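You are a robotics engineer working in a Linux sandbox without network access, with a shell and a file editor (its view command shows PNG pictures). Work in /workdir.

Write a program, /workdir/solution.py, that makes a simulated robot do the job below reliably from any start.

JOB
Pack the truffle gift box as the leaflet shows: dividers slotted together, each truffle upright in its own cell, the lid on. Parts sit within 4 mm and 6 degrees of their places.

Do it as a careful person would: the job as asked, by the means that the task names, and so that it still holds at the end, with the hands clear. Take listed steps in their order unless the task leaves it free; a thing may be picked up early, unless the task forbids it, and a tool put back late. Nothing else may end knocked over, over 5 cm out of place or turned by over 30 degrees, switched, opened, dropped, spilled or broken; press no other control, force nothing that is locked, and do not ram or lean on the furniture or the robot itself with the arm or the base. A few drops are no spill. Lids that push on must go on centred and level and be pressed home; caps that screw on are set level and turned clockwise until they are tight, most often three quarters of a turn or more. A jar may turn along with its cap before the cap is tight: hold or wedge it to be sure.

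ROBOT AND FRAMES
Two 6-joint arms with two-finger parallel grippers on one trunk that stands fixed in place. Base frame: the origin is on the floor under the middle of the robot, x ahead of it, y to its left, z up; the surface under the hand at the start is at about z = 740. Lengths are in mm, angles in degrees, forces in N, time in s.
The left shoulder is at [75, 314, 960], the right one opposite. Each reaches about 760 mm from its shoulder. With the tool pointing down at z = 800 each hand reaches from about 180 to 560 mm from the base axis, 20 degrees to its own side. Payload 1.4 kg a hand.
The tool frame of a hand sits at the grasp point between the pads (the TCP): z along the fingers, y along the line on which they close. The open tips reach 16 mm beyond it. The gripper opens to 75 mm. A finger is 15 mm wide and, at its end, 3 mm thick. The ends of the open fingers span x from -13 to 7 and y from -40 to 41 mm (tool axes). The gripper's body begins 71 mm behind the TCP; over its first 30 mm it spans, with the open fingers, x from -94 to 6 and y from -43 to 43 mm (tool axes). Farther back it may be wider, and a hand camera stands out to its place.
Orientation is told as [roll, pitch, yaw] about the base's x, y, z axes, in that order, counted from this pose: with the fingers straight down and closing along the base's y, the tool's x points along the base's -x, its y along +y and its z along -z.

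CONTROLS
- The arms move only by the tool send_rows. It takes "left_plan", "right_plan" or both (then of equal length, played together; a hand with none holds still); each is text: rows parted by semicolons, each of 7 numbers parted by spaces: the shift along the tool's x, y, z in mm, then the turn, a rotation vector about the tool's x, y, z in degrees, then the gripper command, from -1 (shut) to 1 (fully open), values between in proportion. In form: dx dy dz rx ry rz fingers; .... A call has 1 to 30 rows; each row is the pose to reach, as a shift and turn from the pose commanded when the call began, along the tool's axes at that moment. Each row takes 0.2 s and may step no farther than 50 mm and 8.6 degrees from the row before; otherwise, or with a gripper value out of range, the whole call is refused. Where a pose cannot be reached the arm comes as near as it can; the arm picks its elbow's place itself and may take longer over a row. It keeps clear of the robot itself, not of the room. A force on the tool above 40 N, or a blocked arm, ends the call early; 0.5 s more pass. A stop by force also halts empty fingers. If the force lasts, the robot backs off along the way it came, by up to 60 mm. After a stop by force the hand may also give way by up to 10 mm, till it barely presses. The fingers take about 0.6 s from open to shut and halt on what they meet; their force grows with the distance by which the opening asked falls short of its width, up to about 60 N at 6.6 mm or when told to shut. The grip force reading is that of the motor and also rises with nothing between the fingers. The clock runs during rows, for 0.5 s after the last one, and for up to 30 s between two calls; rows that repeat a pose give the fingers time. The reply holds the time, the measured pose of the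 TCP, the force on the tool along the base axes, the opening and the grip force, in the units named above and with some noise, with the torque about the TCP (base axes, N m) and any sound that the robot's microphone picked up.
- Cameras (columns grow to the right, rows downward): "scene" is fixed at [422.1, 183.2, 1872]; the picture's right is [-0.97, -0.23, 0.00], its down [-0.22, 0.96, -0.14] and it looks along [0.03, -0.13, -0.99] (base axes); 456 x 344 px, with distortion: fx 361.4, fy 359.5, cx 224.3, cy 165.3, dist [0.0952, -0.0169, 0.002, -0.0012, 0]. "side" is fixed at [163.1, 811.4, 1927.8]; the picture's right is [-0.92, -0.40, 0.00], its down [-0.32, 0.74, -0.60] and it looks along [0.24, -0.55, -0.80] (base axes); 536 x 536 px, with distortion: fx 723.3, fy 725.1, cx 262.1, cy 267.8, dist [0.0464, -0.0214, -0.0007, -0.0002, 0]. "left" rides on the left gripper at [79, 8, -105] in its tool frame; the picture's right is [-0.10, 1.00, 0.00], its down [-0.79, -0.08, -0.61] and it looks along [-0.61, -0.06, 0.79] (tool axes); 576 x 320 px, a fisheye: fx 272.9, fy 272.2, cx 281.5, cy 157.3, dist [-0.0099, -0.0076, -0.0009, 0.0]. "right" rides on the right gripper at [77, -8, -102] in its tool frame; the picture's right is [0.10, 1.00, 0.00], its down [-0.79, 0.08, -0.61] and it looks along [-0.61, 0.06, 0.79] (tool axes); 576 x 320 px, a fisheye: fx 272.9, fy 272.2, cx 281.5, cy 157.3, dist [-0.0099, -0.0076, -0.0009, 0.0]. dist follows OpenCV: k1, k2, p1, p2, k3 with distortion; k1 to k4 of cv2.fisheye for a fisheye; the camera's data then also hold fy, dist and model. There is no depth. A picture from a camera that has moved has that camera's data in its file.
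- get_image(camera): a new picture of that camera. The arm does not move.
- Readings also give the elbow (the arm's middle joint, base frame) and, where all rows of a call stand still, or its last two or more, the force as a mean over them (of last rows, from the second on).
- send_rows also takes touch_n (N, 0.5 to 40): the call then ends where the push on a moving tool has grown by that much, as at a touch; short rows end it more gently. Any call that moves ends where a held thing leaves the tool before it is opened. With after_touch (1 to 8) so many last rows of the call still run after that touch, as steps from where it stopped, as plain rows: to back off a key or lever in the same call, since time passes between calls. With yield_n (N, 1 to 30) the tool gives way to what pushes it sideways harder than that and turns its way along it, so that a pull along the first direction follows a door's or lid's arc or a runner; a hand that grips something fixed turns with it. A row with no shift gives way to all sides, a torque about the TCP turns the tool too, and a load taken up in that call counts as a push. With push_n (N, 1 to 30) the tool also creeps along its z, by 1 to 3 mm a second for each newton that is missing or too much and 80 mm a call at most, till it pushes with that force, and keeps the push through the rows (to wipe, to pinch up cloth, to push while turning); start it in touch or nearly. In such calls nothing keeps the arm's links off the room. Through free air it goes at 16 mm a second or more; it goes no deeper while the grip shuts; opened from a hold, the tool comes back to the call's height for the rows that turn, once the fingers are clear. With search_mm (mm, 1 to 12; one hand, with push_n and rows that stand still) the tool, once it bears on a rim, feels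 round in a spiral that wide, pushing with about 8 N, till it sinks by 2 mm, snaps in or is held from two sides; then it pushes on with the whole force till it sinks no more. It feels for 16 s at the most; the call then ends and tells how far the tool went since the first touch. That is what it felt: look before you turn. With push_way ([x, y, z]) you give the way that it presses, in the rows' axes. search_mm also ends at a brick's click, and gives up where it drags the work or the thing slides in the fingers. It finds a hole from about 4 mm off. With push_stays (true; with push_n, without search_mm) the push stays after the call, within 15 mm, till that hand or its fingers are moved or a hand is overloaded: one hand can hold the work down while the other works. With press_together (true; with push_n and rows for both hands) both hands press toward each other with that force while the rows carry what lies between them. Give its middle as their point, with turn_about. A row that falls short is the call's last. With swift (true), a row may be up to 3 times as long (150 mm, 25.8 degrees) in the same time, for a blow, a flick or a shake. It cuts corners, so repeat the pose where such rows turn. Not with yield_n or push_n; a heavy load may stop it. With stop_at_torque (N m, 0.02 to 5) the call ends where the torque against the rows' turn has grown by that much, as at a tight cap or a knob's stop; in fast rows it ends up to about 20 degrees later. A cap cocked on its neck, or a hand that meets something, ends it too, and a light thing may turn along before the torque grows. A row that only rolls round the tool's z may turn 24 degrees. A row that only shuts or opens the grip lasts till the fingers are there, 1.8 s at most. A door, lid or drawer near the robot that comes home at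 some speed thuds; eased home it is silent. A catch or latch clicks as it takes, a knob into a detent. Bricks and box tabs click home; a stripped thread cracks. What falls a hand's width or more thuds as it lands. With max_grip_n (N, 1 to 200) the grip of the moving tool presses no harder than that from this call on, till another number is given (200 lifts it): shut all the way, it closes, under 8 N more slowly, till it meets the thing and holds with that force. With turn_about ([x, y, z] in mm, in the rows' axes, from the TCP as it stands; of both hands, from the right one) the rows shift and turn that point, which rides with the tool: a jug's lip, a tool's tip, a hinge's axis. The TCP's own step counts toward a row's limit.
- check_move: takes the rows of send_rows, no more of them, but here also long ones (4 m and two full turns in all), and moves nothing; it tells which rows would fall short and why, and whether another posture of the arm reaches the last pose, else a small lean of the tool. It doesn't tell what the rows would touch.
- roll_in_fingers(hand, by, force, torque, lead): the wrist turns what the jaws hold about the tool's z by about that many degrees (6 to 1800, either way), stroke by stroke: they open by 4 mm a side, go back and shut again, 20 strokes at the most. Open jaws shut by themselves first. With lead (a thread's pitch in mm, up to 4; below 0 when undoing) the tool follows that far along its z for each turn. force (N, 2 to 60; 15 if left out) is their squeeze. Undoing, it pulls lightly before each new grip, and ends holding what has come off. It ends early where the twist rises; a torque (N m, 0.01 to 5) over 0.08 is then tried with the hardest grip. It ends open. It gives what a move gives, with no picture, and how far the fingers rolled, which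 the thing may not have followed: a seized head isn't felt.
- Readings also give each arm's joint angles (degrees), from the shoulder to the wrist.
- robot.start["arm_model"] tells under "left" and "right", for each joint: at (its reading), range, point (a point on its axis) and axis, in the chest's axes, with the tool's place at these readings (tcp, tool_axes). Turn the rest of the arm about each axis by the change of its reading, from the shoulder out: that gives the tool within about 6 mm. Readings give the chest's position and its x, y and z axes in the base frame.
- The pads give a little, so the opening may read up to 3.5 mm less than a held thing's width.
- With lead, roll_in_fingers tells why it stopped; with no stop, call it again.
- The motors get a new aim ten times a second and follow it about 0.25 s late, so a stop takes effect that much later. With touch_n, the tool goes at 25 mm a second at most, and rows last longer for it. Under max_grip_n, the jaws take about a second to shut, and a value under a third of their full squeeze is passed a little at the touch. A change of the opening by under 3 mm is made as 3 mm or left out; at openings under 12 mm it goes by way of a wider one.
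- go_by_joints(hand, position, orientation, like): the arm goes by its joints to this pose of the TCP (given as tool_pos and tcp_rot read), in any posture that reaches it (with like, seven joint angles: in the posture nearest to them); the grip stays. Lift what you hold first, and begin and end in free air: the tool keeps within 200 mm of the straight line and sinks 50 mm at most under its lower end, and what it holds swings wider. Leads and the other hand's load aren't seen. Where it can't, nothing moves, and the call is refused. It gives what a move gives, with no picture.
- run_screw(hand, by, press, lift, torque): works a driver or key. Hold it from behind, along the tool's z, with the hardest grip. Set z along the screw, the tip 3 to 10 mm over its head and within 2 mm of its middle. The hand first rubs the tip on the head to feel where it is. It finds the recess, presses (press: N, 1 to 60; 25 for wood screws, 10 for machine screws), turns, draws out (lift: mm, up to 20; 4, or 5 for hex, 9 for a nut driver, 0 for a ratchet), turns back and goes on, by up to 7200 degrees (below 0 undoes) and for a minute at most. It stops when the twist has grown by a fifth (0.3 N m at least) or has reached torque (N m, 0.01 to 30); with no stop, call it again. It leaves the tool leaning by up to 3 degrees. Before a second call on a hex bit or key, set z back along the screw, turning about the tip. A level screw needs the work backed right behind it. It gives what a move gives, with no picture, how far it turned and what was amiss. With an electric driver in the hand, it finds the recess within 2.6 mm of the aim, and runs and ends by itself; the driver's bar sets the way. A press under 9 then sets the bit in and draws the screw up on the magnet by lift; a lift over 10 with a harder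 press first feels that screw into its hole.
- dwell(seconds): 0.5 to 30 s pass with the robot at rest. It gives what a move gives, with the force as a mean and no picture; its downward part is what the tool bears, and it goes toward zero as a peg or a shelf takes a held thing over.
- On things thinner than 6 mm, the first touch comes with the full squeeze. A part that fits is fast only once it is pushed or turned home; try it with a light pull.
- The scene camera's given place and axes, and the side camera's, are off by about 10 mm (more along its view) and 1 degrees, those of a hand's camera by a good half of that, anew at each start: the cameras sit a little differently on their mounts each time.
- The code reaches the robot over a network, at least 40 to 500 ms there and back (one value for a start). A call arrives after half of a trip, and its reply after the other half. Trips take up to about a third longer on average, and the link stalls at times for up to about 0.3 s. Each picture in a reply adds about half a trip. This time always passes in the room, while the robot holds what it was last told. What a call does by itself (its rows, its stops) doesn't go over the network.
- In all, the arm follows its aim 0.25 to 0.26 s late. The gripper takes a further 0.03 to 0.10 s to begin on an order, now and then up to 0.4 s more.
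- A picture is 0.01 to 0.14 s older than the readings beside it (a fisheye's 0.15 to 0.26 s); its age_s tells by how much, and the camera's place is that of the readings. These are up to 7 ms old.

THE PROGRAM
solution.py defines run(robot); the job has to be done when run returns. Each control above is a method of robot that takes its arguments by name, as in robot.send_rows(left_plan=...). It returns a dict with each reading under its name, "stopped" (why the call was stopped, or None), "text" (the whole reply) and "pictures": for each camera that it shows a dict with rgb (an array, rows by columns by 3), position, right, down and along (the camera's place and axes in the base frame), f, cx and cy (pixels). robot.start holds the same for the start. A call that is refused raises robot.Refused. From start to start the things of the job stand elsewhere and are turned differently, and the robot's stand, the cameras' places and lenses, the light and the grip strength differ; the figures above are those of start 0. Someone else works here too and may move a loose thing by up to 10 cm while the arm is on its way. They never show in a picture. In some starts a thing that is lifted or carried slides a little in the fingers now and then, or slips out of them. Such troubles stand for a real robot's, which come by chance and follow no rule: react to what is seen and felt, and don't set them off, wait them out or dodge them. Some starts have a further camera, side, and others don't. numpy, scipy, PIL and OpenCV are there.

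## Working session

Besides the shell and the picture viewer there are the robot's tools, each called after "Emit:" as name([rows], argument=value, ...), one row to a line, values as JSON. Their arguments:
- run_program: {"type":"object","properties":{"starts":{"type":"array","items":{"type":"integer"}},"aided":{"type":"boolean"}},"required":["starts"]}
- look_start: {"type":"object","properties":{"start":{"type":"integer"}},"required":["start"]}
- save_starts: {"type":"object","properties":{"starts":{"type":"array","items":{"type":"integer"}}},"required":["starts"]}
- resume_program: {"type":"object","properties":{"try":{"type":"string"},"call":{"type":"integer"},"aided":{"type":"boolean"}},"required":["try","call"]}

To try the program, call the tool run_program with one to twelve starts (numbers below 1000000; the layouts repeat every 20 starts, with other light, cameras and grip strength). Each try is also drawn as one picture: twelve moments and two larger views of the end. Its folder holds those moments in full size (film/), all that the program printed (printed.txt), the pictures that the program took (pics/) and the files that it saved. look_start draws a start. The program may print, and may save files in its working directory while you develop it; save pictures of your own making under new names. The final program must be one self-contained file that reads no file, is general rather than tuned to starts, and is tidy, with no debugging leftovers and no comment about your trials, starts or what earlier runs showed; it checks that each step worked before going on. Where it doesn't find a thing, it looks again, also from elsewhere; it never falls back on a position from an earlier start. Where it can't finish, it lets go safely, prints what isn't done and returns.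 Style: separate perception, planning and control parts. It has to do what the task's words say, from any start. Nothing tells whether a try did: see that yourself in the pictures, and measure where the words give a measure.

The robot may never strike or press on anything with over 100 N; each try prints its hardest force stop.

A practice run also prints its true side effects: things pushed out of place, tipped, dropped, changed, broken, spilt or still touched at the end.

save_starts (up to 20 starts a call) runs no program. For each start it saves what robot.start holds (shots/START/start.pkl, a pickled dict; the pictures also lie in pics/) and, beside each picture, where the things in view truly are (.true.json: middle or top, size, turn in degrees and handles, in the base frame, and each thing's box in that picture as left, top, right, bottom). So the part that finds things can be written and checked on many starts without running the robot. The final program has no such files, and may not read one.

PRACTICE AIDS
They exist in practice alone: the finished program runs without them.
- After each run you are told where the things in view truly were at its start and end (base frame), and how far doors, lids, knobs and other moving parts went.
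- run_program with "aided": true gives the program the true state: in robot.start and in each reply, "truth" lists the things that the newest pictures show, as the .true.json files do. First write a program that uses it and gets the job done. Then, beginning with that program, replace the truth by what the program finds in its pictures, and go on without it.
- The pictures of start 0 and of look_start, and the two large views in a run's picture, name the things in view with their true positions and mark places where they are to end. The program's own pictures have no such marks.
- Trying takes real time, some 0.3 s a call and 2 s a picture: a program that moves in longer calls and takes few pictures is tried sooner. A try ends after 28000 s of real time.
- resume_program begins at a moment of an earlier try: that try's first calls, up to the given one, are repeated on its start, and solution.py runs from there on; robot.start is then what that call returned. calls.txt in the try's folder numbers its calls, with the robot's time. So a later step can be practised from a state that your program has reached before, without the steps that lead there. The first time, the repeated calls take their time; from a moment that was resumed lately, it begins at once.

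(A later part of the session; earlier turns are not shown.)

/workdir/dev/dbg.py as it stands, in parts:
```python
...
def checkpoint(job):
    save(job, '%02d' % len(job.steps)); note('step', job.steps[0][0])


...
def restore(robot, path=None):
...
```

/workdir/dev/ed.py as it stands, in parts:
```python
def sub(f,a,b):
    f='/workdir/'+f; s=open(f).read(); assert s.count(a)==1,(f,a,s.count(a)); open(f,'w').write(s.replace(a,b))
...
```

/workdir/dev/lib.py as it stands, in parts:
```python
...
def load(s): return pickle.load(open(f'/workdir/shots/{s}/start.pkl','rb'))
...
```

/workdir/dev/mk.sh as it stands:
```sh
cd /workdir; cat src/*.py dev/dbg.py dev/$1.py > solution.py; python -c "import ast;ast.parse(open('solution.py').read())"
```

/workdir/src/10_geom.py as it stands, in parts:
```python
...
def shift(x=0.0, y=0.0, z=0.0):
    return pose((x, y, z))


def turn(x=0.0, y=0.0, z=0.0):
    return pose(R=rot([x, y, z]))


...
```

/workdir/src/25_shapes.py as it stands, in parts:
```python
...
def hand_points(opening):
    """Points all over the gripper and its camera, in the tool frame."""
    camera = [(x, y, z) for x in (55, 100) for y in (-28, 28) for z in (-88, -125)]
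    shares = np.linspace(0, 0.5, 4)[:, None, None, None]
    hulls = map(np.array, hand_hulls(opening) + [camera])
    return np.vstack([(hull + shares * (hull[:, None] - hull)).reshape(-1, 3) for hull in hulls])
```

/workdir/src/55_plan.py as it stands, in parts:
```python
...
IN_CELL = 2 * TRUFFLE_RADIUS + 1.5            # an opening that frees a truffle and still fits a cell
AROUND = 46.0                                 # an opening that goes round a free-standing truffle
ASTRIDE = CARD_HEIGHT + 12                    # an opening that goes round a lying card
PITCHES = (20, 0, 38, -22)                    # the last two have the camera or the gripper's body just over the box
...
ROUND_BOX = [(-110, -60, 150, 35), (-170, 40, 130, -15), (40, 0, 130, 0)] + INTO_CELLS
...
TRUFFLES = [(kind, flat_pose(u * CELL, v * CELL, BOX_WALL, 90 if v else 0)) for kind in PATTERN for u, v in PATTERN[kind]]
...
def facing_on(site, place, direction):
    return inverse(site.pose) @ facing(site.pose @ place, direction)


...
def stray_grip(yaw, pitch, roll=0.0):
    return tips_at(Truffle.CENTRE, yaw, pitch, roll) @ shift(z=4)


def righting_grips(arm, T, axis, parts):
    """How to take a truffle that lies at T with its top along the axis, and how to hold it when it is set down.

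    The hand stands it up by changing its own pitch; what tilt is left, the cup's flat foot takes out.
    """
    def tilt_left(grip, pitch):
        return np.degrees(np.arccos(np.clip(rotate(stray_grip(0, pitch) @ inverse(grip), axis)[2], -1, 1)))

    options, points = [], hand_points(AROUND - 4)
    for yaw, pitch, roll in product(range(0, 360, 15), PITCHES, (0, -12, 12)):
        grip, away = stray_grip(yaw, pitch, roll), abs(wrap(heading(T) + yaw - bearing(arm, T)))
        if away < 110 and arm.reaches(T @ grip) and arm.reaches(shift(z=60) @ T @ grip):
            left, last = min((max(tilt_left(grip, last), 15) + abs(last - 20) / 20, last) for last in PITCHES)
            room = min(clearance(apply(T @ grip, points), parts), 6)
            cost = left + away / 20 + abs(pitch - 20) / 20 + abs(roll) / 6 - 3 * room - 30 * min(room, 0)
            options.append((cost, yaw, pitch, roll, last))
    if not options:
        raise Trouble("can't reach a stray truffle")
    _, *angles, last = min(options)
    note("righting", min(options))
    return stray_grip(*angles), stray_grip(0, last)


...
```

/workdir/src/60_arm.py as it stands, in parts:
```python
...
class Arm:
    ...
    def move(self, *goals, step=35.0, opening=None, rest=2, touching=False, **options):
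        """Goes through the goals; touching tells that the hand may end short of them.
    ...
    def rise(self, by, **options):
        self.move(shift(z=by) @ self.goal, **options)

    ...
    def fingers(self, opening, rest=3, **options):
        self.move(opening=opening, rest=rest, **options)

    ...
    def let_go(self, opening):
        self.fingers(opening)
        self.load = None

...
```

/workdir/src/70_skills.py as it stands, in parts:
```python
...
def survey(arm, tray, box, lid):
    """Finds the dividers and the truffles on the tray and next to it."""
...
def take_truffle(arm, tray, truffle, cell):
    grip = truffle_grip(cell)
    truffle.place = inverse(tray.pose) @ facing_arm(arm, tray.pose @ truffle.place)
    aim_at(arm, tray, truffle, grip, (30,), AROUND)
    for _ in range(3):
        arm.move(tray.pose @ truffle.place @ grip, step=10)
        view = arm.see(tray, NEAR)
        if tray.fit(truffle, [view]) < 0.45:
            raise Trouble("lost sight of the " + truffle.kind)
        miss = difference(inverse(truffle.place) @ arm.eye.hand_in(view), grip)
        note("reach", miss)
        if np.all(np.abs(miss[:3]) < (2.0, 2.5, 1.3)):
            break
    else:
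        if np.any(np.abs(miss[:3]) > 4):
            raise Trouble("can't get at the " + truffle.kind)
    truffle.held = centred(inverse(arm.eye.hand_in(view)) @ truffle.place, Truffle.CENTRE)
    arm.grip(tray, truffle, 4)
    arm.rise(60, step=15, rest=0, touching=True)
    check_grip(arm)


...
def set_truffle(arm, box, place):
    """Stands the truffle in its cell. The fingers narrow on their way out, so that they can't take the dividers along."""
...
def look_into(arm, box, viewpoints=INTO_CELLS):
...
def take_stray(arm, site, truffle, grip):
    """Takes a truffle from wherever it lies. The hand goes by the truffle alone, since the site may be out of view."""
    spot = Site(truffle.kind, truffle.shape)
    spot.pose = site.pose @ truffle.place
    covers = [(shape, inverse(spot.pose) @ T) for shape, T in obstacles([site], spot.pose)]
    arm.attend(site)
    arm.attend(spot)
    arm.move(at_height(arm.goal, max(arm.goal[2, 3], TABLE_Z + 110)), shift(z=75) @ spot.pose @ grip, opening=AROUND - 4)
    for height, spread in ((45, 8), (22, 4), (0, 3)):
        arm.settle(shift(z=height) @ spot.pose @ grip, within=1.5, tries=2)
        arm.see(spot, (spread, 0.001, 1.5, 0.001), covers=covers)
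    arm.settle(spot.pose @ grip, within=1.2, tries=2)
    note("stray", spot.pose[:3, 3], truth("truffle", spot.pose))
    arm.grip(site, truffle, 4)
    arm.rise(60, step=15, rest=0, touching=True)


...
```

Emit:
resume_program(try="062_start6035", call=357)

```text
start 6035: the program ran to its end; ended at 871 s after 240 calls; force stops 0; side effects: coconut truffle broken; picture: runs/064_start6035/film.png
truly, at the start (base frame, mm): gift box middle [576.0, 33.0, 759.0], turned -86.0 degrees; long divider middle [658.0, 350.0, 759.0], turned -90.0 degrees; long divider middle [698.0, 350.0, 759.0], turned -90.0 degrees; short divider middle [448.0, -275.0, 759.0], turned -90.0 degrees; short divider middle [483.0, -275.0, 759.0], turned -90.0 degrees; short divider middle [518.0, -275.0, 759.0], turned -90.0 degrees; carob truffle middle [468.0, 437.0, 763.0], turned -90.0 degrees; carob truffle middle [468.0, 379.0, 763.0], turned -90.0 degrees; carob truffle middle [468.0, 321.0, 763.0], turned -90.0 degrees; carob truffle middle [468.0, 263.0, 763.0], turned -90.0 degrees; coconut truffle middle [528.0, 437.0, 763.0], turned -90.0 degrees; coconut truffle middle [528.0, 379.0, 763.0], turned -90.0 degrees; coconut truffle middle [528.0, 321.0, 763.0], turned -90.0 degrees; coconut truffle middle [528.0, 263.0, 763.0], turned -90.0 degrees; raspberry truffle middle [588.0, 437.0, 763.0], turned -90.0 degrees; raspberry truffle middle [588.0, 379.0, 763.0], turned -90.0 degrees
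truly, at the end (base frame, mm): gift box middle [408.0, 16.0, 759.0], turned -87.0 degrees; long divider middle [429.0, 17.0, 756.0], turned -87.0 degrees; long divider middle [387.0, 15.0, 756.0], turned -88.0 degrees; short divider middle [408.0, 16.0, 756.0], turned -177.0 degrees; short divider middle [410.0, -26.0, 756.0], turned -177.0 degrees; short divider middle [406.0, 58.0, 756.0], turned -175.0 degrees; carob truffle middle [366.0, 77.0, 760.0], turned -116.0 degrees; carob truffle middle [370.0, -48.0, 760.0], turned -105.0 degrees; carob truffle middle [446.0, 82.0, 760.0], turned -94.0 degrees; carob truffle middle [451.0, -46.0, 760.0], turned -79.0 degrees; coconut truffle middle [406.0, 440.0, 763.0], turned -92.0 degrees; coconut truffle middle [404.0, 382.0, 763.0], turned -92.0 degrees; coconut truffle middle [402.0, 324.0, 763.0], turned -92.0 degrees; coconut truffle middle [400.0, 264.0, 763.0], turned -91.0 degrees; raspberry truffle middle [466.0, 438.0, 763.0], turned -92.0 degrees; raspberry truffle middle [464.0, 380.0, 763.0], turned -92.0 degrees
29.5 4 29.8/0.1>29.8/0.1>29.8/0.3  29.8/0.1>29.8/0.0>29.8/0.1  30.1/0.1>30.1/0.1>30.1/0.1  28.4/1.8>28.4/1.6>28.4/2.0  28.6/1.5>28.6/1.4>28.6/1.3
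29.5 200 29.6/0.1>29.6/0.1>29.6/0.0  29.6/0.0>29.6/0.0>29.6/0.1  29.6/0.1>29.6/0.0>29.6/0.0  29.6/0.1>29.6/0.0>29.6/0.0  29.8/0.1>29.8/0.1>29.8/0.0
29 4 28.2/1.9>28.2/1.6>28.2/2.1  28.6/1.3>28.6/1.9>28.6/1.8  29.6/0.0>29.6/0.1>29.6/0.0  28.7/0.9>28.7/1.2>28.7/1.3  28.1/2.4>28.1/2.9>28.1/2.3
29 200 29.2/0.9>29.2/0.6>29.2/0.9  29.2/0.4>29.2/0.8>29.2/0.1  29.2/0.4>29.2/0.2>29.2/0.8  29.4/0.4>29.4/0.5>29.4/0.8  29.4/0.3>29.4/0.5>29.4/0.2
28.5 4 27.9/3.3>27.9/3.0>27.9/3.1  28.4/1.9>28.4/2.3>28.4/1.9  29.4/0.2>29.4/0.1>29.4/0.0  28.7/1.4>28.7/1.3>28.7/1.7  28.7/1.0>28.7/0.8>28.7/1.6
28.5 200 28.9/0.1>28.9/0.0>28.9/0.0  28.9/0.2>28.9/0.1>28.9/0.0  28.9/0.0>28.9/0.0>28.9/0.0  28.9/0.1>28.9/0.1>28.9/0.1  28.9/0.0>28.9/0.0>28.9/0.0
28 4 27.9/0.1>27.9/0.0>27.9/0.0  26.9/0.0>26.9/0.1>26.9/0.0  28.9/0.0>28.9/0.1>28.9/0.1  27.9/0.1>27.9/0.2>27.9/0.0  27.9/0.1>27.9/0.1>27.9/0.0
28 200 27.9/0.0>27.9/0.1>27.9/0.1  27.9/0.0>27.9/0.1>27.9/0.2  27.9/0.0>27.9/0.0>27.9/0.1  27.9/0.0>27.9/0.1>27.9/0.0  27.9/0.1>27.9/0.0>27.9/0.1
27.5 4 26.9/0.0>26.9/0.0>26.9/0.1  26.9/0.1>26.9/0.1>26.9/0.1  27.2/0.0>27.2/0.0>27.2/0.2  28.2/0.1>28.2/0.0>28.2/0.1  28.2/0.1>28.2/0.0>28.2/0.0
27.5 200 27.2/0.0>27.2/0.0>27.2/0.0  27.2/0.1>27.2/0.1>27.2/0.1  27.2/0.1>27.2/0.0>27.2/0.1  27.2/0.0>27.2/0.0>27.2/0.1  27.2/0.1>27.2/0.0>27.2/0.0
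27 4 28.2/0.1>28.2/0.2>28.2/0.1  27.2/0.0>27.2/0.1>27.2/0.0  26.2/0.0>26.2/0.0>26.2/0.1  26.2/0.1>26.2/0.1>26.2/0.0  28.2/0.1>28.2/0.1>28.2/0.1
27 200 27.2/0.0>27.2/0.1>27.2/0.0  27.2/0.1>27.2/0.0>27.2/0.1  27.2/0.0>27.2/0.1>27.2/0.0  27.2/0.1>27.2/0.0>27.2/0.1  27.2/0.0>27.2/0.0>27.2/0.0
```

```bash
cd /workdir && cat > solution.py <<'E'
import numpy as np
def run(robot):
    def call(rows, op, **kw):
        g = np.clip(2*op/74.8-1, -1, 1)
        r = robot.send_rows(left_plan='; '.join('0 0 %g 0 0 0 %.4f' % (z, g) for z in rows), **kw)
        return r['left_gripper_width'], r['left_grip_force'], r['stopped']
    def test(op, limit, wide):
        w = call([0]*3, wide)[0]
        out = [call([0]*5, op, max_grip_n=limit), call([0]*3, op)]
        return '%.1f:' % w + '>'.join('%.1f/%.1f%s' % (w, f, '!' if s else '') for w, f, s in out)
    for op in (28.5, 28, 27.5, 27, 26.5):
        for limit in (3, 4):
            print(op, limit, '  '.join(test(op, limit, wide) for wide in (46, 45, 44, 36, 35, 34, 33, 32)))
E
```

```text
(no output)
```

Emit:
resume_program(try="062_start6035", call=357)

```text
start 6035: the program ran to its end; ended at 892 s after 240 calls; force stops 0; side effects: coconut truffle broken; picture: runs/065_start6035/film.png
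truly, at the start (base frame, mm): gift box middle [576.0, 33.0, 759.0], turned -86.0 degrees; long divider middle [658.0, 350.0, 759.0], turned -90.0 degrees; long divider middle [698.0, 350.0, 759.0], turned -90.0 degrees; short divider middle [448.0, -275.0, 759.0], turned -90.0 degrees; short divider middle [483.0, -275.0, 759.0], turned -90.0 degrees; short divider middle [518.0, -275.0, 759.0], turned -90.0 degrees; carob truffle middle [468.0, 437.0, 763.0], turned -90.0 degrees; carob truffle middle [468.0, 379.0, 763.0], turned -90.0 degrees; carob truffle middle [468.0, 321.0, 763.0], turned -90.0 degrees; carob truffle middle [468.0, 263.0, 763.0], turned -90.0 degrees; coconut truffle middle [528.0, 437.0, 763.0], turned -90.0 degrees; coconut truffle middle [528.0, 379.0, 763.0], turned -90.0 degrees; coconut truffle middle [528.0, 321.0, 763.0], turned -90.0 degrees; coconut truffle middle [528.0, 263.0, 763.0], turned -90.0 degrees; raspberry truffle middle [588.0, 437.0, 763.0], turned -90.0 degrees; raspberry truffle middle [588.0, 379.0, 763.0], turned -90.0 degrees
truly, at the end (base frame, mm): gift box middle [408.0, 16.0, 759.0], turned -87.0 degrees; long divider middle [429.0, 17.0, 756.0], turned -87.0 degrees; long divider middle [387.0, 15.0, 756.0], turned -88.0 degrees; short divider middle [408.0, 16.0, 756.0], turned -177.0 degrees; short divider middle [410.0, -26.0, 756.0], turned -177.0 degrees; short divider middle [406.0, 58.0, 756.0], turned -175.0 degrees; carob truffle middle [366.0, 77.0, 760.0], turned -116.0 degrees; carob truffle middle [370.0, -48.0, 760.0], turned -105.0 degrees; carob truffle middle [446.0, 82.0, 760.0], turned -94.0 degrees; carob truffle middle [451.0, -46.0, 760.0], turned -79.0 degrees; coconut truffle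 middle [406.0, 440.0, 763.0], turned -92.0 degrees; coconut truffle middle [404.0, 382.0, 763.0], turned -92.0 degrees; coconut truffle middle [402.0, 324.0, 763.0], turned -92.0 degrees; coconut truffle middle [401.0, 264.0, 763.0], turned -91.0 degrees; raspberry truffle middle [466.0, 438.0, 763.0], turned -92.0 degrees; raspberry truffle middle [464.0, 380.0, 763.0], turned -92.0 degrees
28.5 3 45.7:27.5/3.9>27.5/4.7  45.6:29.6/0.1>29.6/0.1  44.5:28.7/0.9>28.7/0.9  35.7:28.9/1.6>28.9/1.0  34.9:28.2/2.2>28.2/2.0  34.2:27.9/3.3>27.9/3.4  32.8:27.7/3.6>27.7/3.3  31.6:28.1/2.3>28.1/2.5
28.5 4 46.1:27.7/3.4>27.7/3.4  44.7:28.7/1.3>28.7/0.8  43.9:28.2/2.2>28.2/1.9  36.2:27.2/5.2>27.2/5.0  35.2:29.6/0.0>29.6/0.0  34.5:28.1/2.8>28.1/3.2  33.0:28.9/0.0>28.9/0.0  32.0:27.9/0.0>27.9/0.0
28 3 45.9:26.9/0.1>26.9/0.0  44.9:28.9/0.1>28.9/0.1  43.9:27.9/0.0>27.9/0.0  35.9:28.9/0.0>28.9/0.1  34.9:29.1/0.0>29.1/0.0  34.0:28.1/0.1>28.1/0.0  33.0:29.1/0.1>29.1/0.1  32.0:28.1/0.1>28.1/0.1
28 4 46.1:28.2/0.1>28.2/0.0  45.2:26.4/0.0>26.4/0.0  44.4:26.5/0.0>26.5/0.1  36.6:27.7/0.2>27.7/0.1  34.7:27.7/0.1>27.7/0.1  33.7:26.7/0.2>26.7/0.0  32.6:28.7/0.0>28.7/0.1  31.6:27.7/0.0>27.7/0.0
27.5 3 45.7:26.7/0.0>26.7/0.1  44.7:28.7/0.1>25.7/0.0  43.7:28.7/0.1>28.6/1.0  35.7:28.7/0.0>25.7/0.0  34.7:27.7/0.0>27.7/0.1  33.7:27.7/0.1>27.7/0.0  32.6:26.9/0.0>26.9/0.1  31.8:27.9/0.1>27.9/0.1
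27.5 4 45.7:26.9/0.2>26.9/0.2  44.9:26.9/0.1>26.9/0.0  43.9:25.8/0.0>25.8/0.0  35.9:25.8/0.0>25.8/0.1  34.9:27.9/0.0>27.9/0.1  33.8:26.9/0.0>26.9/0.0  33.0:25.8/0.0>25.8/0.0  32.0:27.9/0.0>27.9/0.1
27 3 45.9:26.9/0.1>26.9/0.0  44.9:25.8/0.1>25.8/0.1  43.9:27.9/0.0>27.9/0.0  35.9:26.9/0.0>26.9/0.1  34.9:28.1/0.1>28.1/0.0  34.0:27.0/0.0>27.0/0.0  33.0:26.0/0.0>26.0/0.0  32.0:28.1/0.0>28.1/0.0
27 4 46.1:27.0/0.1>27.0/0.2  45.1:26.0/0.0>26.0/0.0  44.0:28.1/0.0>28.1/0.0  36.0:27.0/0.0>27.0/0.0  35.0:28.1/0.0>28.1/0.0  34.0:27.0/0.1>27.0/0.0  33.0:26.0/0.1>26.0/0.1  32.0:26.2/0.1>26.2/0.1
26.5 3 46.1:25.2/0.6>25.2/0.2  45.2:27.2/0.1>27.2/0.0  44.2:25.2/0.3>25.2/0.3  36.2:27.4/0.1>27.4/0.1  35.4:26.4/0.0>26.4/0.1  34.3:27.4/0.1>27.4/0.0  33.3:26.4/0.1>26.4/0.2  32.5:26.5/0.0>26.5/0.1
26.5 4 46.6:27.5/0.1>27.5/0.1  45.6:26.5/0.1>26.5/0.2  44.5:25.5/0.1>25.5/0.1  36.6:26.5/0.0>26.5/0.1  35.5:25.5/0.0>25.5/0.1  34.5:27.5/0.1>27.5/0.1  33.5:26.5/0.0>26.5/0.0  32.5:26.5/0.0>26.5/0.0
```

```bash
cd /workdir && cat > solution.py <<'E'
import numpy as np
def run(robot):
    def call(rows, op, **kw):
        g = np.clip(2*op/74.8-1, -1, 1)
        r = robot.send_rows(left_plan='; '.join('0 0 %g 0 0 0 %.4f' % (z, g) for z in rows), **kw)
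        return r['left_gripper_width'], r['left_grip_force'], r['stopped']
    def test(op, limit, wide):
        w = call([0]*3, wide)[0]
        out = [call([0]*7, op, max_grip_n=limit), call([0]*10, op)]
        return '%.1f:' % w + '>'.join('%.1f/%.1f%s' % (w, f, '!' if s else '') for w, f, s in out)
    for k in range(4):
        print('shut 1.5', '  '.join(test(0, 1.5, 46) for _ in range(8)))
    for k in range(3):
        print('shut 2.5', '  '.join(test(0, 2.5, 46) for _ in range(8)))
E
```

```text
(no output)
```

Emit:
resume_program(try="062_start6035", call=357)

```text
start 6035: the program ran to its end; ended at 927 s after 168 calls; force stops 0; side effects: coconut truffle broken; coconut truffle is still touched; picture: runs/066_start6035/film.png
truly, at the start (base frame, mm): gift box middle [576.0, 33.0, 759.0], turned -86.0 degrees; long divider middle [658.0, 350.0, 759.0], turned -90.0 degrees; long divider middle [698.0, 350.0, 759.0], turned -90.0 degrees; short divider middle [448.0, -275.0, 759.0], turned -90.0 degrees; short divider middle [483.0, -275.0, 759.0], turned -90.0 degrees; short divider middle [518.0, -275.0, 759.0], turned -90.0 degrees; carob truffle middle [468.0, 437.0, 763.0], turned -90.0 degrees; carob truffle middle [468.0, 379.0, 763.0], turned -90.0 degrees; carob truffle middle [468.0, 321.0, 763.0], turned -90.0 degrees; carob truffle middle [468.0, 263.0, 763.0], turned -90.0 degrees; coconut truffle middle [528.0, 437.0, 763.0], turned -90.0 degrees; coconut truffle middle [528.0, 379.0, 763.0], turned -90.0 degrees; coconut truffle middle [528.0, 321.0, 763.0], turned -90.0 degrees; coconut truffle middle [528.0, 263.0, 763.0], turned -90.0 degrees; raspberry truffle middle [588.0, 437.0, 763.0], turned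 -90.0 degrees; raspberry truffle middle [588.0, 379.0, 763.0], turned -90.0 degrees
truly, at the end (base frame, mm): gift box middle [408.0, 16.0, 759.0], turned -87.0 degrees; long divider middle [429.0, 17.0, 756.0], turned -87.0 degrees; long divider middle [387.0, 15.0, 756.0], turned -88.0 degrees; short divider middle [408.0, 16.0, 756.0], turned -177.0 degrees; short divider middle [410.0, -26.0, 756.0], turned -177.0 degrees; short divider middle [406.0, 58.0, 756.0], turned -175.0 degrees; carob truffle middle [366.0, 77.0, 760.0], turned -116.0 degrees; carob truffle middle [370.0, -48.0, 760.0], turned -105.0 degrees; carob truffle middle [446.0, 82.0, 760.0], turned -94.0 degrees; carob truffle middle [451.0, -46.0, 760.0], turned -79.0 degrees; coconut truffle middle [406.0, 440.0, 763.0], turned -92.0 degrees; coconut truffle middle [404.0, 382.0, 763.0], turned -92.0 degrees; coconut truffle middle [402.0, 324.0, 763.0], turned -92.0 degrees; coconut truffle middle [406.0, 263.0, 763.0], turned -91.0 degrees; raspberry truffle middle [466.0, 438.0, 763.0], turned -92.0 degrees; raspberry truffle middle [464.0, 380.0, 763.0], turned -92.0 degrees
shut 1.5 45.7:27.5/3.9>27.5/4.7  46.6:28.1/2.4>28.1/2.7  46.1:28.2/2.6>28.2/1.7  46.2:28.6/0.8>28.6/1.8  46.6:28.1/2.2>28.1/2.0  46.1:27.7/4.1>27.7/3.8  45.7:27.4/4.3>27.4/4.3  46.4:28.7/1.1>28.7/1.2
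shut 1.5 45.7:28.1/2.6>28.1/2.1  46.1:28.4/2.1>28.4/1.6  46.4:27.9/3.0>27.9/2.9  45.9:28.2/2.1>28.2/2.0  46.2:27.9/3.1>27.9/2.9  45.7:27.5/3.9>27.5/4.5  46.6:28.1/2.4>28.1/3.4  46.1:28.2/1.6>28.2/2.1
shut 1.5 46.2:28.6/1.4>28.6/1.4  46.6:28.7/0.9>28.7/1.4  45.7:27.5/4.8>27.5/4.3  46.6:28.7/1.5>28.7/0.7  45.7:27.5/4.3>27.5/4.2  46.6:27.9/2.6>27.9/3.4  45.9:27.5/4.1>27.5/3.5  46.6:28.1/2.9>28.1/2.8
shut 1.5 46.1:28.2/1.9>28.2/2.0  46.2:27.9/2.7>27.9/3.3  45.9:28.2/2.1>28.2/2.4  46.2:28.6/1.8>28.6/1.5  46.6:28.7/1.2>28.7/1.8  45.7:27.5/4.2>27.5/4.1  46.6:27.9/2.7>27.9/2.5  45.9:28.2/2.3>28.2/2.1
shut 2.5 46.2:27.9/3.2>27.9/2.7  45.7:28.2/2.1>28.2/1.9  46.2:28.6/1.4>28.6/1.3  46.6:26.9/6.5>26.9/7.0  45.9:28.2/2.6>28.2/1.8  46.2:24.3/5.7>24.3/6.0  46.2:24.8/2.7>24.8/3.7  45.9:24.7/4.2>24.7/4.7
shut 2.5 45.7:24.5/5.0>24.5/5.3  46.6:25.0/2.9>25.0/3.2  46.1:24.7/4.8>24.7/4.5  45.7:24.5/4.5>24.5/4.9  46.6:23.1/7.4>23.1/6.5  46.1:24.5/2.2>24.5/1.8  46.4:24.7/2.0>24.7/1.6  45.7:23.3/6.2>23.3/6.6
shut 2.5 46.2:22.8/6.8>22.8/6.7  45.7:24.0/1.6>24.0/1.8  46.1:22.6/6.9>22.6/6.8  46.6:22.6/5.5>22.6/5.9  46.6:22.8/6.2>22.8/6.8  45.7:22.4/7.1>22.4/7.4  46.6:22.6/7.2>22.6/6.3  46.6:22.6/6.0>22.6/6.1
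```

```bash
cd /workdir && cat dev/ed.py; cat > dev/t45.py <<'E'
import pickle,sys,glob,numpy as np
for f in sorted(glob.glob('runs/*/log.pkl')):
    try: L=pickle.load(open(f,'rb'))
    except Exception as e: continue
    out=[]
    for e in L:
        if not isinstance(e,dict): break
        lk=e.get('look')
        if not lk or lk.get('result') is None or not e.get('truth'): continue
        ts=[t for t in e['truth'] if 'truffle' in t['name'] and t.get('tilt',0)>40]
        if ts: out.append((e['n'],lk['shape'][0],''.join(t['name'][:2] for t in ts)))
    if out: print(f.split('/')[1],len(out),out[0],out[-1],sorted(set(o[2] for o in out)))
E
python dev/t45.py; python - <<'E'
import pickle
L=pickle.load(open('/workdir/runs/062_start6035/log.pkl','rb'))
e=[e for e in L if e['n']==357][0]; print(e['truth'][-1]); print(e['pic'].keys()); print(e['look'].keys())
E
cat dev/lib.py | head -40
```

```text
def sub(f,a,b):
    f='/workdir/'+f; s=open(f).read(); assert s.count(a)==1,(f,a,s.count(a)); open(f,'w').write(s.replace(a,b))
def cut(f,a,b,new):
    f='/workdir/'+f; s=open(f).read(); i=s.index(a); j=s.index(b,i) if b else len(s); open(f,'w').write(s[:i]+new+s[j:])
029_start110 49 (282, 'B', 'ca') (414, 'T', 'cacora') ['ca', 'caco', 'cacora']
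{'name': 'raspberry truffle', 'centre': [464.0, 380.0, 763.0], 'size': [30.0, 30.0, 30.0], 'yaw': -92.0, 'tilt': 0, 'foot_top_z': [748.0, 778.0]}
dict_keys(['position', 'right', 'down', 'along', 'f', 'cx', 'cy', 'fy', 'dist', 'model', 'age_s'])
dict_keys(['shape', 'pose', 'things', 'held', 'covers', 'spreads', 'result'])
import glob,pickle,json,sys
_src=''.join(open(f).read() for f in sorted(glob.glob('/workdir/src/*.py')))
open('/tmp/_all.py','w').write(_src)
exec(compile(_src,'/tmp/_all.py','exec'))
np.set_printoptions(precision=2,suppress=True,linewidth=170)
def load(s): return pickle.load(open(f'/workdir/shots/{s}/start.pkl','rb'))
def from_rpy(a): return Rotation.from_euler('xyz',a,degrees=True).as_matrix()@FINGERS_DOWN
def read_pose(d,h): return pose(d[h+'_tool_pos'],from_rpy(d[h+'_tcp_rot']))
def draw(view,pts,sc=2,cols=None,crop=None):
    im=cv2.resize(view.rgb[...,::-1],None,fx=sc,fy=sc,interpolation=cv2.INTER_CUBIC)
    if not isinstance(pts,list): pts=[pts]
    for k,P in enumerate(pts):
        c=(cols or [(0,255,0),(255,0,255),(255,255,0),(0,0,255),(255,0,0)])[k%5]
        for u in view.pixels(P):
            x,y=np.rint((u+.5)*sc-.5).astype(int)
            if 0<=x<im.shape[1] and 0<=y<im.shape[0]: im[y:y+1+(sc>2),x:x+1+(sc>2)]=c
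    if view.fisheye: im=im[::-1,::-1].copy()
    if crop: im=im[int(crop[1]*sc):int(crop[3]*sc),int(crop[0]*sc):int(crop[2]*sc)]
    return im
def sheet(ims,cols,out='/tmp/a.png'):
    H=max(i.shape[0] for i in ims);W=max(i.shape[1] for i in ims)
    ims=[cv2.copyMakeBorder(i,0,H-i.shape[0],0,W-i.shape[1],0) for i in ims]
    while len(ims)%cols: ims.append(ims[0]*0)
    cv2.imwrite(out,np.vstack([np.hstack(ims[i:i+cols]) for i in range(0,len(ims),cols)]))
class ShapeFit(Fit):
    """place(x)-> list of Edges in camera frames; for identification only"""
    def __init__(s,views,place,spread):
        Fit.__init__(s,[(v,e,None) for v,e in zip(views,place(np.zeros(len(spread))))],spread);s.place=place;s.views=views
    def _outlines(s,x,stride=1): return [v.outline(e.points,e.tangents) for v,e in zip(s.views,s.place(x))]
    def _jacobian(s,at,normals):
        return np.stack([((np.vstack([v.pixels(e.points) for v,e in zip(s.views,s.place(s.x+0.01*d))])-at)*normals).sum(1)/0.01 for d in np.eye(len(s.x))],1)
NOM={'left':pose([79,7.8,-105],rot([-28.37,-31.35,91.73])),'right':pose([79,-7.8,-104.2],rot([-30.53,-27.72,81.08]))}
def note(*a,**k): pass
KIND={'gift box':BOX,'long divider':LONG_DIVIDER,'short divider':SHORT_DIVIDER}
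def true_things(log):
    """all things ever listed, by rounded position (for static scenes)"""
    out={}
    for e in log:
        for t in e['truth'] or []:
            out[(t['name'],tuple(t['centre']))]=t
```

```bash
cd /workdir && for f in e9 e10 e11 e12 e13 e14; do echo "## $f"; head -c 1500 dev/$f.py; done 2>/dev/null | head -150; df -h /workdir | tail -1; nproc
```

```text
## e9


_take = take_card
def take_card(arm, site, card):
    global card_pinch
    good = card_pinch
    card_pinch = lambda shape: card_grip(np.eye(4), 3, depth=11, pitch=12)
    _take(arm, site, card)
    card_pinch = good


def main(robot):
    job = restore(robot)
    job.steps = job.steps[:2]; job.TRIES = 1
    print(job.work())
    job.withdraw()
## e10


def errors(job):
    note('ERR', *['%+.1f,%+.1f' % tuple(job.packed(k, p).place[:2, 3] - p[:2, 3]) if job.packed(k, p) else None for k, p in leaflet()[5:]])


def main(robot):
    job = restore(robot)
    arm, box = job.use(job.left), job.box
    check_truffles(box, look_into(arm, box)); errors(job)
    offs = [(4, 0), (0, 4), (0, -4), (-4, 0), (4.5, 0), (0, 5), (0, 4), (0, 5), (5, 0), (0, 0), (-5, 0), (0, 0)]
    for (kind, place), off in zip(leaflet()[5:], offs):
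        if any(off):
            t = job.packed(kind, place)
            try:
                t.place = pose(place[:3, 3] - np.r_[off, 0] * 0.1)
                tool, opening = centring_pinch(arm, box, t, place)
                tool = shift(*off) @ tool
                arm.move(box.pose @ shift(z=40) @ tool, opening=27)
                see_box(arm, box)
                arm.move(box.pose @ shift(z=14) @ shift(*-np.array(off)) @ tool)
                arm.move(box.pose @ shift(z=1) @ shift(*-np.array(off)) @ tool, step=5)
                see_box(arm, box)
                arm.move(arm.steered_to(box.pose @ shift(*np.array(off) * 0.3) @ tool), step=2, touching=True, opening=22, max_grip_n=3)
                arm.fingers(27); arm.rise(50)
            except Trouble as e:
                note('TROUBLE', e); arm.rise(50, touching=True)
    check_truffles(box, look_into(arm, box)); errors(job)
    job.steps = [("check the truffles", job.inspect)]
    job.work()
## e11


def drop_on_way(arm, goal, share):
    path = arm._path([goal], 35.0); k = int(round(share * len(path)))
    path = path[:k + 1] + [path[min(k, len(path) - 1)]] * 2
    rows = [" ".join("%.3f" % v for v in (*untwist(inverse(arm.aim) @ T), -1 if i < k - 1 else 0.1)) for i, T in enumerate(path)]
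    arm._call(arm.robot.send_rows, **{arm.hand + "_plan": "; ".join(rows)})
    arm.aim = arm.read_pose; arm.load = None; arm.asked_opening = 41


def main(robot):
    job = restore(robot); arm, box = job.left, job.box; tray = job.trays[arm]
    shares = SHARES
    for n, share in enumerate(shares):
        name, _, kind, place = job.steps.pop(0)
        try:
            arm, thing = job.choose(kind); place = facing_on(box, place, -45 * arm.side)
            take_truffle(arm, tray, thing, place)
            arm.attend(box)
            drop_on_way(arm, arm.carrying_to(box.pose @ shift(z=48) @ place), share)
            arm.rise(30)
            look_into(arm, box)
            print(n, share, kind, [(t['name'][:3], *[int(v) for v in t['centre']], t['tilt']) for t in STATE['truth'] if 'truffle' in t['name'] and (t['tilt'] > 3 or t['centre'][2] != 763)])
        except Trouble as e:
            print(n, 'trouble', e); arm.park(); tray.things = []
    for y in (130, 200):
        for yaw in (-40, 0, 40):
            arm.move(tool_pose((330, y - yaw, TABLE_Z + 120), yaw, 10), opening=Arm.OPEN); arm.eye.look(box)
    survey(arm, tray, box, job.lid)
    job.steps = job.plan()[10:]; save(job, '## e12


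def main(robot):
    job = restore(robot); n = len(job.steps)
    for arm in job.arms:
        if not hasattr(arm.eye, 'grey'): arm.eye.grey = None
    if job.left.eye.grey is None: survey(job.left, job.trays[job.left], job.box, job.lid)
    job.troubled = True
    undone = job.work()
    job.withdraw()
    if undone: print('Not done from', undone[0], len(undone))
## e13


def main(robot):
    job = restore(robot); job.steps = job.steps[:NSTEPS]
    print('undone', job.work())


NSTEPS = 2


def checkpoint(job): note('step', job.steps[0][0])
## e14


def held_truth():
    return [(*[int(v) for v in t['centre']], t['tilt']) for t in STATE['truth'] if 'short' in t['name'] and t['centre'][2] > 762]


def main(robot):
    job = restore(robot); box = job.box
    _, _, kind, place = job.steps[0]
    arm, card = job.choose(kind); job.use(arm); take_card(arm, job.trays[arm], card)
    place = facing_on(box, place, -45 * arm.side); rest = card_rest(card.shape, place)
    level_card(arm, box, rest)
    def go(T, **k): arm.move(arm.carrying_to(box.pose @ T), **k)
    for grip, press in ((8, 12), (5, 11), (5, 8), (3, 10)):
        for sign in (1, -1):
            edge = place @ shift(7 * sign)
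            go(at_height(rest, 50)); go(at_height(edge, 50)); go(at_height(edge, 21), step=6, touching=True); go(at_height(edge, 55), step=15)
            check_load(arm, carry_over(arm, box, at_height(rest, CLEAR))); before = held_truth()
            arm.move(arm.carrying_to(box.pose @ at_height(rest, WINDOW + 12)), arm.carrying_to(box.pose @ shift(z=-press) @ rest), step=10, touching=True, max_grip_n=grip)
            believed = arm.eye.hand_in(see_box(arm, box, keep=False)) @ card.held
            slip = untwist(inverse(believed) @ flat_pose(*believed[:2, 3], rest[2, 3], heading(believed)))
            print(grip, press, sign, before, '->', held_truth(), 'slip %.1f F %.0f' % (slip[2], arm.force[2]), 'grip', arm.reply['right_grip_force'], end=' ')
            card.held = card.held @ twist(slip * IN_PLANE)
            arm.fingers(0, rest=2, /dev/vda        252G   12G   70G  14% /
2
```

```bash
cd /workdir && python - <<'E'
import sys; sys.path.insert(0,'dev')
from ed import *
sub('src/55_plan.py',"AROUND = 46.0                                 # an opening that goes round a free-standing truffle\n",
"AROUND = 45.7                                 # an opening that goes round a free-standing truffle\n"
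"GENTLE = 1.5                                  # the grip's limit for a truffle; the jaws' last 3 mm step adds up to 5 N\n")
s=open('src/70_skills.py').read()
print(s.count('truffle, 4)'))
s=s.replace('truffle, 4)','truffle, GENTLE)').replace('max_grip_n=3)','max_grip_n=GENTLE)').replace('opening=AROUND - 4)','opening=AROUND - 3)')
open('src/70_skills.py','w').write(s)
sub('src/55_plan.py','hand_points(AROUND - 4)','hand_points(AROUND - 3)')
E
grep -n "GENTLE" src/*.py | cut -c1-140
cat > dev/e23.py <<'E'


def main(robot):
    job = restore(robot); arm, box = job.left, job.box; tray = job.trays[arm]
    job.use(arm); survey(arm, tray, box, job.lid)
    rnd = np.random.default_rng(int(robot.start['t']))
    chosen = []
    for kind in FLAVOURS:
        ts = sorted((t for t in tray.truffles if t.kind == kind), key=lambda t: (tray.pose @ t.place)[1, 3])
        chosen += [ts[0], ts[2], ts[3]] if kind != 'coconut' else [ts[1], ts[3]]
    for t in chosen:
        try:
            take_truffle(arm, tray, t, TRUFFLES[8][1])
            T = tray.pose @ t.place @ turn(z=rnd.uniform(-70, 70))
            arm.move(shift(z=60) @ T @ stray_grip(0, -38), touching=True)
            arm.move(shift(z=17) @ T @ stray_grip(0, -38), step=15, touching=True)
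            arm.let_go(40); arm.rise(60, touching=True)
        except Trouble as e:
            print('trouble', e); arm.load = None; arm.rise(60, touching=True, opening=46)
    for k in range(5):
        try: survey(arm, tray, box, job.lid)
        except Trouble as e: print('trouble', e)
        print([(t.kind[:3], int(t.shape is not TRUFFLE)) for t in tray.truffles])
    print([(t['name'][:3], t['tilt']) for t in STATE['truth'] if 'truffle' in t['name']])
    checkpoint(job)
    cells = [p for _, p in TRUFFLES]; rnd.shuffle(cells)
    for t, place in zip(sorted(tray.truffles, key=tray.distance), cells):
        try:
            t.shape = TRUFFLE
            place = facing_on(box, place, -45)
            take_truffle(arm, tray, t, place); set_truffle(arm, box, place)
        except Trouble as e:
            print('trouble', t.kind, e); arm.load = None; arm.rise(50, touching=True); arm.fingers(46)
    look_into(arm, box, ROUND_BOX)
    look_into(arm, box, [(-30, 30, 100, -30), (-30, -30, 100, 30)])
    print([(t['name'][:3], t['tilt'], int(t['centre'][2])) for t in STATE['truth'] if 'truffle' in t['name']])
E
sh dev/mk.sh e23; for s in 6020 6033 6035; do grep -B1 -m1 "step place a carob" runs/062_start$s/notes.txt; done
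```

```text
3
src/55_plan.py:14:GENTLE = 1.5                                  # the grip's limit for a truffle; the jaws' last 3 mm step adds up to 5 N
src/70_skills.py:387:    arm.grip(tray, truffle, GENTLE)
src/70_skills.py:439:        arm.fingers(opening, rest=5, max_grip_n=GENTLE)
src/70_skills.py:468:    arm.grip(site, truffle, GENTLE)
src/70_skills.py:483:    arm.grip(box, truffle, GENTLE)
 289  654 checkpoint 18 call 289
 289  654 step place a carob truffle
 265  667 checkpoint 18 call 265
 265  667 step place a carob truffle
 257  594 checkpoint 18 call 257
 257  594 step place a carob truffle
```

Emit:
resume_program(try="062_start6020", call=289, aided=true)

```text
start 6020: the program ran to its end; ended at 1049 s after 386 calls; force stops 0; side effects: raspberry truffle on the floor; raspberry truffle broken; picture: runs/067_start6020/film.png
truly, at the start (base frame, mm): gift box middle [569.0, -40.0, 759.0], turned -92.0 degrees; long divider middle [658.0, 350.0, 759.0], turned -90.0 degrees; long divider middle [698.0, 350.0, 759.0], turned -90.0 degrees; short divider middle [448.0, -275.0, 759.0], turned -90.0 degrees; short divider middle [483.0, -275.0, 759.0], turned -90.0 degrees; short divider middle [518.0, -275.0, 759.0], turned -90.0 degrees; carob truffle middle [468.0, 437.0, 763.0], turned -90.0 degrees; carob truffle middle [468.0, 379.0, 763.0], turned -90.0 degrees; carob truffle middle [468.0, 321.0, 763.0], turned -90.0 degrees; carob truffle middle [468.0, 263.0, 763.0], turned -90.0 degrees; coconut truffle middle [528.0, 437.0, 763.0], turned -90.0 degrees; coconut truffle middle [528.0, 379.0, 763.0], turned -90.0 degrees; coconut truffle middle [528.0, 321.0, 763.0], turned -90.0 degrees; coconut truffle middle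 [528.0, 263.0, 763.0], turned -90.0 degrees; raspberry truffle middle [588.0, 437.0, 763.0], turned -90.0 degrees; raspberry truffle middle [588.0, 379.0, 763.0], turned -90.0 degrees
truly, at the end (base frame, mm): gift box middle [388.0, 15.0, 759.0], turned -89.0 degrees; long divider middle [409.0, 15.0, 756.0], turned -89.0 degrees; long divider middle [366.0, 14.0, 756.0], turned -89.0 degrees; short divider middle [387.0, 14.0, 756.0], turned -178.0 degrees; short divider middle [388.0, -28.0, 756.0], turned 180.0 degrees; short divider middle [387.0, 57.0, 756.0], turned -179.0 degrees; carob truffle middle [344.0, 73.0, 760.0], turned -130.0 degrees; carob truffle middle [347.0, 32.0, 760.0], turned -133.0 degrees; carob truffle middle [387.0, 34.0, 760.0], turned 177.0 degrees; carob truffle middle [428.0, 79.0, 760.0], turned -136.0 degrees; coconut truffle middle [412.0, 430.0, 762.0], turned -136.0 degrees; coconut truffle middle [388.0, -5.0, 760.0], turned 167.0 degrees; coconut truffle middle [348.0, -49.0, 760.0], turned -77.0 degrees; coconut truffle middle [347.0, -7.0, 760.0], turned -82.0 degrees; raspberry truffle middle [615.0, 506.0, 15.0], turned 39.0 degrees; raspberry truffle middle [387.0, 75.0, 759.0], turned -141.0 degrees
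resumed /workdir/runs/062_start6020/cp_18.pkl
[('car', 0), ('ras', 0), ('coc', 0), ('ras', 1), ('coc', 1), ('car', 1), ('car', 1), ('ras', 1), ('coc', 0), ('coc', 1)]
[('car', 0), ('ras', 1), ('coc', 0), ('ras', 0), ('car', 1), ('coc', 1), ('car', 1), ('ras', 1), ('car', 1), ('coc', 0)]
[('ras', 0), ('coc', 0), ('ras', 1), ('car', 0), ('car', 1), ('coc', 1), ('coc', 0), ('ras', 1), ('car', 1), ('coc', 1), ('coc', 0)]
[('car', 0), ('ras', 0), ('coc', 0), ('ras', 1), ('car', 1), ('coc', 1), ('coc', 0), ('coc', 1), ('ras', 1), ('car', 1)]
[('car', 0), ('ras', 0), ('coc', 0), ('ras', 1), ('coc', 0), ('car', 1), ('coc', 1), ('ras', 1), ('coc', 1), ('car', 1)]
[('car', 74), ('car', 74), ('car', 0), ('car', 74), ('coc', 99), ('coc', 0), ('coc', 74), ('coc', 0), ('ras', 0), ('ras', 74)]
trouble carob the left hand doesn't get into the cell
[('car', 74, 760), ('car', 74, 760), ('car', 0, 760), ('car', 74, 760), ('coc', 99, 762), ('coc', 0, 760), ('coc', 74, 760), ('coc', 0, 760), ('ras', 0, 15), ('ras', 74, 759)]
```

```bash
cd /workdir; ls runs | tail -2; grep -c "" solution.py; tail -5 solution.py | cut -c1-120
```

```text
066_start6035
067_start6020
2765
        except Trouble as e:
            print('trouble', t.kind, e); arm.load = None; arm.rise(50, touching=True); arm.fingers(46)
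    look_into(arm, box, ROUND_BOX)
    look_into(arm, box, [(-30, 30, 100, -30), (-30, -30, 100, 30)])
    print([(t['name'][:3], t['tilt'], int(t['centre'][2])) for t in STATE['truth'] if 'truffle' in t['name']])
```

Emit:
resume_program(try="062_start6033", call=265, aided=true)

```text
start 6033: the program ran to its end; ended at 1087 s after 314 calls; force stops 0; side effects: none; picture: runs/068_start6033/film.png
truly, at the start (base frame, mm): gift box middle [558.0, 17.0, 759.0], turned -55.0 degrees; long divider middle [658.0, 350.0, 759.0], turned -90.0 degrees; long divider middle [698.0, 350.0, 759.0], turned -90.0 degrees; short divider middle [448.0, -275.0, 759.0], turned -90.0 degrees; short divider middle [483.0, -275.0, 759.0], turned -90.0 degrees; short divider middle [518.0, -275.0, 759.0], turned -90.0 degrees; carob truffle middle [468.0, 437.0, 763.0], turned -90.0 degrees; carob truffle middle [468.0, 379.0, 763.0], turned -90.0 degrees; carob truffle middle [468.0, 321.0, 763.0], turned -90.0 degrees; carob truffle middle [468.0, 263.0, 763.0], turned -90.0 degrees; coconut truffle middle [528.0, 437.0, 763.0], turned -90.0 degrees; coconut truffle middle [528.0, 379.0, 763.0], turned -90.0 degrees; coconut truffle middle [528.0, 321.0, 763.0], turned -90.0 degrees; coconut truffle middle [528.0, 263.0, 763.0], turned -90.0 degrees; raspberry truffle middle [588.0, 437.0, 763.0], turned -90.0 degrees; raspberry truffle middle [588.0, 379.0, 763.0], turned -90.0 degrees
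truly, at the end (base frame, mm): gift box middle [410.0, 21.0, 759.0], turned -89.0 degrees; long divider middle [431.0, 22.0, 756.0], turned -89.0 degrees; long divider middle [389.0, 22.0, 756.0], turned -89.0 degrees; short divider middle [410.0, 21.0, 756.0], turned -179.0 degrees; short divider middle [411.0, -21.0, 756.0], turned -180.0 degrees; short divider middle [409.0, 64.0, 756.0], turned -180.0 degrees; carob truffle middle [350.0, 458.0, 763.0], turned 3.0 degrees; carob truffle middle [455.0, 81.0, 759.0], turned -151.0 degrees; carob truffle middle [410.0, 1.0, 760.0], turned 174.0 degrees; carob truffle middle [338.0, 266.0, 762.0], turned -117.0 degrees; coconut truffle middle [410.0, 43.0, 759.0], turned 163.0 degrees; coconut truffle middle [370.0, -1.0, 760.0], turned -103.0 degrees; coconut truffle middle [367.0, 39.0, 759.0], turned -135.0 degrees; coconut truffle middle [368.0, 84.0, 760.0], turned -82.0 degrees; raspberry truffle middle [481.0, 445.0, 762.0], turned -2.0 degrees; raspberry truffle middle [453.0, 1.0, 760.0], turned -103.0 degrees
resumed /workdir/runs/062_start6033/cp_18.pkl
trouble the left arm doesn't get there
trouble the left arm doesn't get there
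[]
[('car', 0), ('ras', 0), ('ras', 0), ('coc', 0), ('car', 1), ('coc', 1), ('coc', 0), ('ras', 1), ('coc', 1)]
[('car', 0), ('coc', 1), ('ras', 0), ('ras', 0), ('coc', 1), ('coc', 0), ('ras', 1), ('coc', 0), ('car', 1), ('coc', 1)]
[('car', 0), ('coc', 0), ('ras', 0), ('car', 0), ('ras', 0), ('ras', 1), ('coc', 1), ('coc', 1), ('car', 1), ('coc', 0), ('ras', 0)]
[('car', 0), ('ras', 0), ('ras', 0), ('coc', 1), ('coc', 1), ('coc', 0), ('ras', 1), ('car', 1), ('coc', 0)]
[('car', 127), ('car', 74), ('car', 0), ('car', 99), ('coc', 74), ('coc', 0), ('coc', 74), ('coc', 0), ('ras', 99), ('ras', 0)]
[('car', 127, 763), ('car', 99, 759), ('car', 0, 760), ('car', 99, 762), ('coc', 74, 759), ('coc', 0, 760), ('coc', 74, 759), ('coc', 0, 760), ('ras', 99, 762), ('ras', 0, 760)]
```

Emit:
resume_program(try="062_start6035", call=257, aided=true)

```text
start 6035: the program ran to its end; ended at 953 s after 333 calls; force stops 0; side effects: coconut truffle broken; raspberry truffle broken; picture: runs/069_start6035/film.png
truly, at the start (base frame, mm): gift box middle [576.0, 33.0, 759.0], turned -86.0 degrees; long divider middle [658.0, 350.0, 759.0], turned -90.0 degrees; long divider middle [698.0, 350.0, 759.0], turned -90.0 degrees; short divider middle [448.0, -275.0, 759.0], turned -90.0 degrees; short divider middle [483.0, -275.0, 759.0], turned -90.0 degrees; short divider middle [518.0, -275.0, 759.0], turned -90.0 degrees; carob truffle middle [468.0, 437.0, 763.0], turned -90.0 degrees; carob truffle middle [468.0, 379.0, 763.0], turned -90.0 degrees; carob truffle middle [468.0, 321.0, 763.0], turned -90.0 degrees; carob truffle middle [468.0, 263.0, 763.0], turned -90.0 degrees; coconut truffle middle [528.0, 437.0, 763.0], turned -90.0 degrees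; coconut truffle middle [528.0, 379.0, 763.0], turned -90.0 degrees; coconut truffle middle [528.0, 321.0, 763.0], turned -90.0 degrees; coconut truffle middle [528.0, 263.0, 763.0], turned -90.0 degrees; raspberry truffle middle [588.0, 437.0, 763.0], turned -90.0 degrees; raspberry truffle middle [588.0, 379.0, 763.0], turned -90.0 degrees
truly, at the end (base frame, mm): gift box middle [408.0, 17.0, 759.0], turned -87.0 degrees; long divider middle [429.0, 18.0, 756.0], turned -87.0 degrees; long divider middle [387.0, 16.0, 756.0], turned -87.0 degrees; short divider middle [408.0, 17.0, 756.0], turned -177.0 degrees; short divider middle [410.0, -25.0, 756.0], turned -175.0 degrees; short divider middle [406.0, 59.0, 756.0], turned -176.0 degrees; carob truffle middle [362.0, 418.0, 762.0], turned -132.0 degrees; carob truffle middle [374.0, -48.0, 760.0], turned -105.0 degrees; carob truffle middle [408.0, -4.0, 760.0], turned 176.0 degrees; carob truffle middle [367.0, 76.0, 760.0], turned -129.0 degrees; coconut truffle middle [412.0, 452.0, 762.0], turned -16.0 degrees; coconut truffle middle [411.0, -46.0, 760.0], turned 167.0 degrees; coconut truffle middle [452.0, -4.0, 760.0], turned -68.0 degrees; coconut truffle middle [365.0, 36.0, 760.0], turned -82.0 degrees; raspberry truffle middle [367.0, -5.0, 760.0], turned -128.0 degrees; raspberry truffle middle [407.0, 36.0, 760.0], turned 169.0 degrees
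resumed /workdir/runs/062_start6035/cp_18.pkl
trouble the left arm was stopped: stopped in row 4 (left hand): the held thing left the tool; the commanded pose is now the measured one
trouble the left arm doesn't get there
trouble the left arm doesn't get there
[]
[('car', 0), ('car', 1), ('car', 0), ('coc', 1), ('coc', 0), ('ras', 0), ('ras', 0), ('ras', 0), ('ras', 0), ('coc', 0)]
[('car', 0), ('car', 1), ('car', 0), ('coc', 1), ('ras', 0), ('ras', 0), ('coc', 1), ('ras', 0), ('coc', 0), ('ras', 0), ('coc', 0)]
[('car', 0), ('car', 0), ('car', 1), ('ras', 0), ('ras', 0), ('coc', 0), ('ras', 0), ('ras', 0), ('coc', 1), ('coc', 0)]
[('car', 0), ('car', 1), ('car', 0), ('ras', 0), ('ras', 0), ('ras', 0), ('coc', 0), ('coc', 1), ('coc', 0), ('ras', 0)]
[('car', 127), ('car', 0), ('car', 0), ('car', 74), ('coc', 99), ('coc', 0), ('coc', 74), ('coc', 0), ('ras', 0), ('ras', 0)]
[('car', 126, 762), ('car', 0, 760), ('car', 0, 760), ('car', 74, 760), ('coc', 99, 762), ('coc', 0, 760), ('coc', 74, 760), ('coc', 0, 760), ('ras', 0, 760), ('ras', 0, 760)]
```

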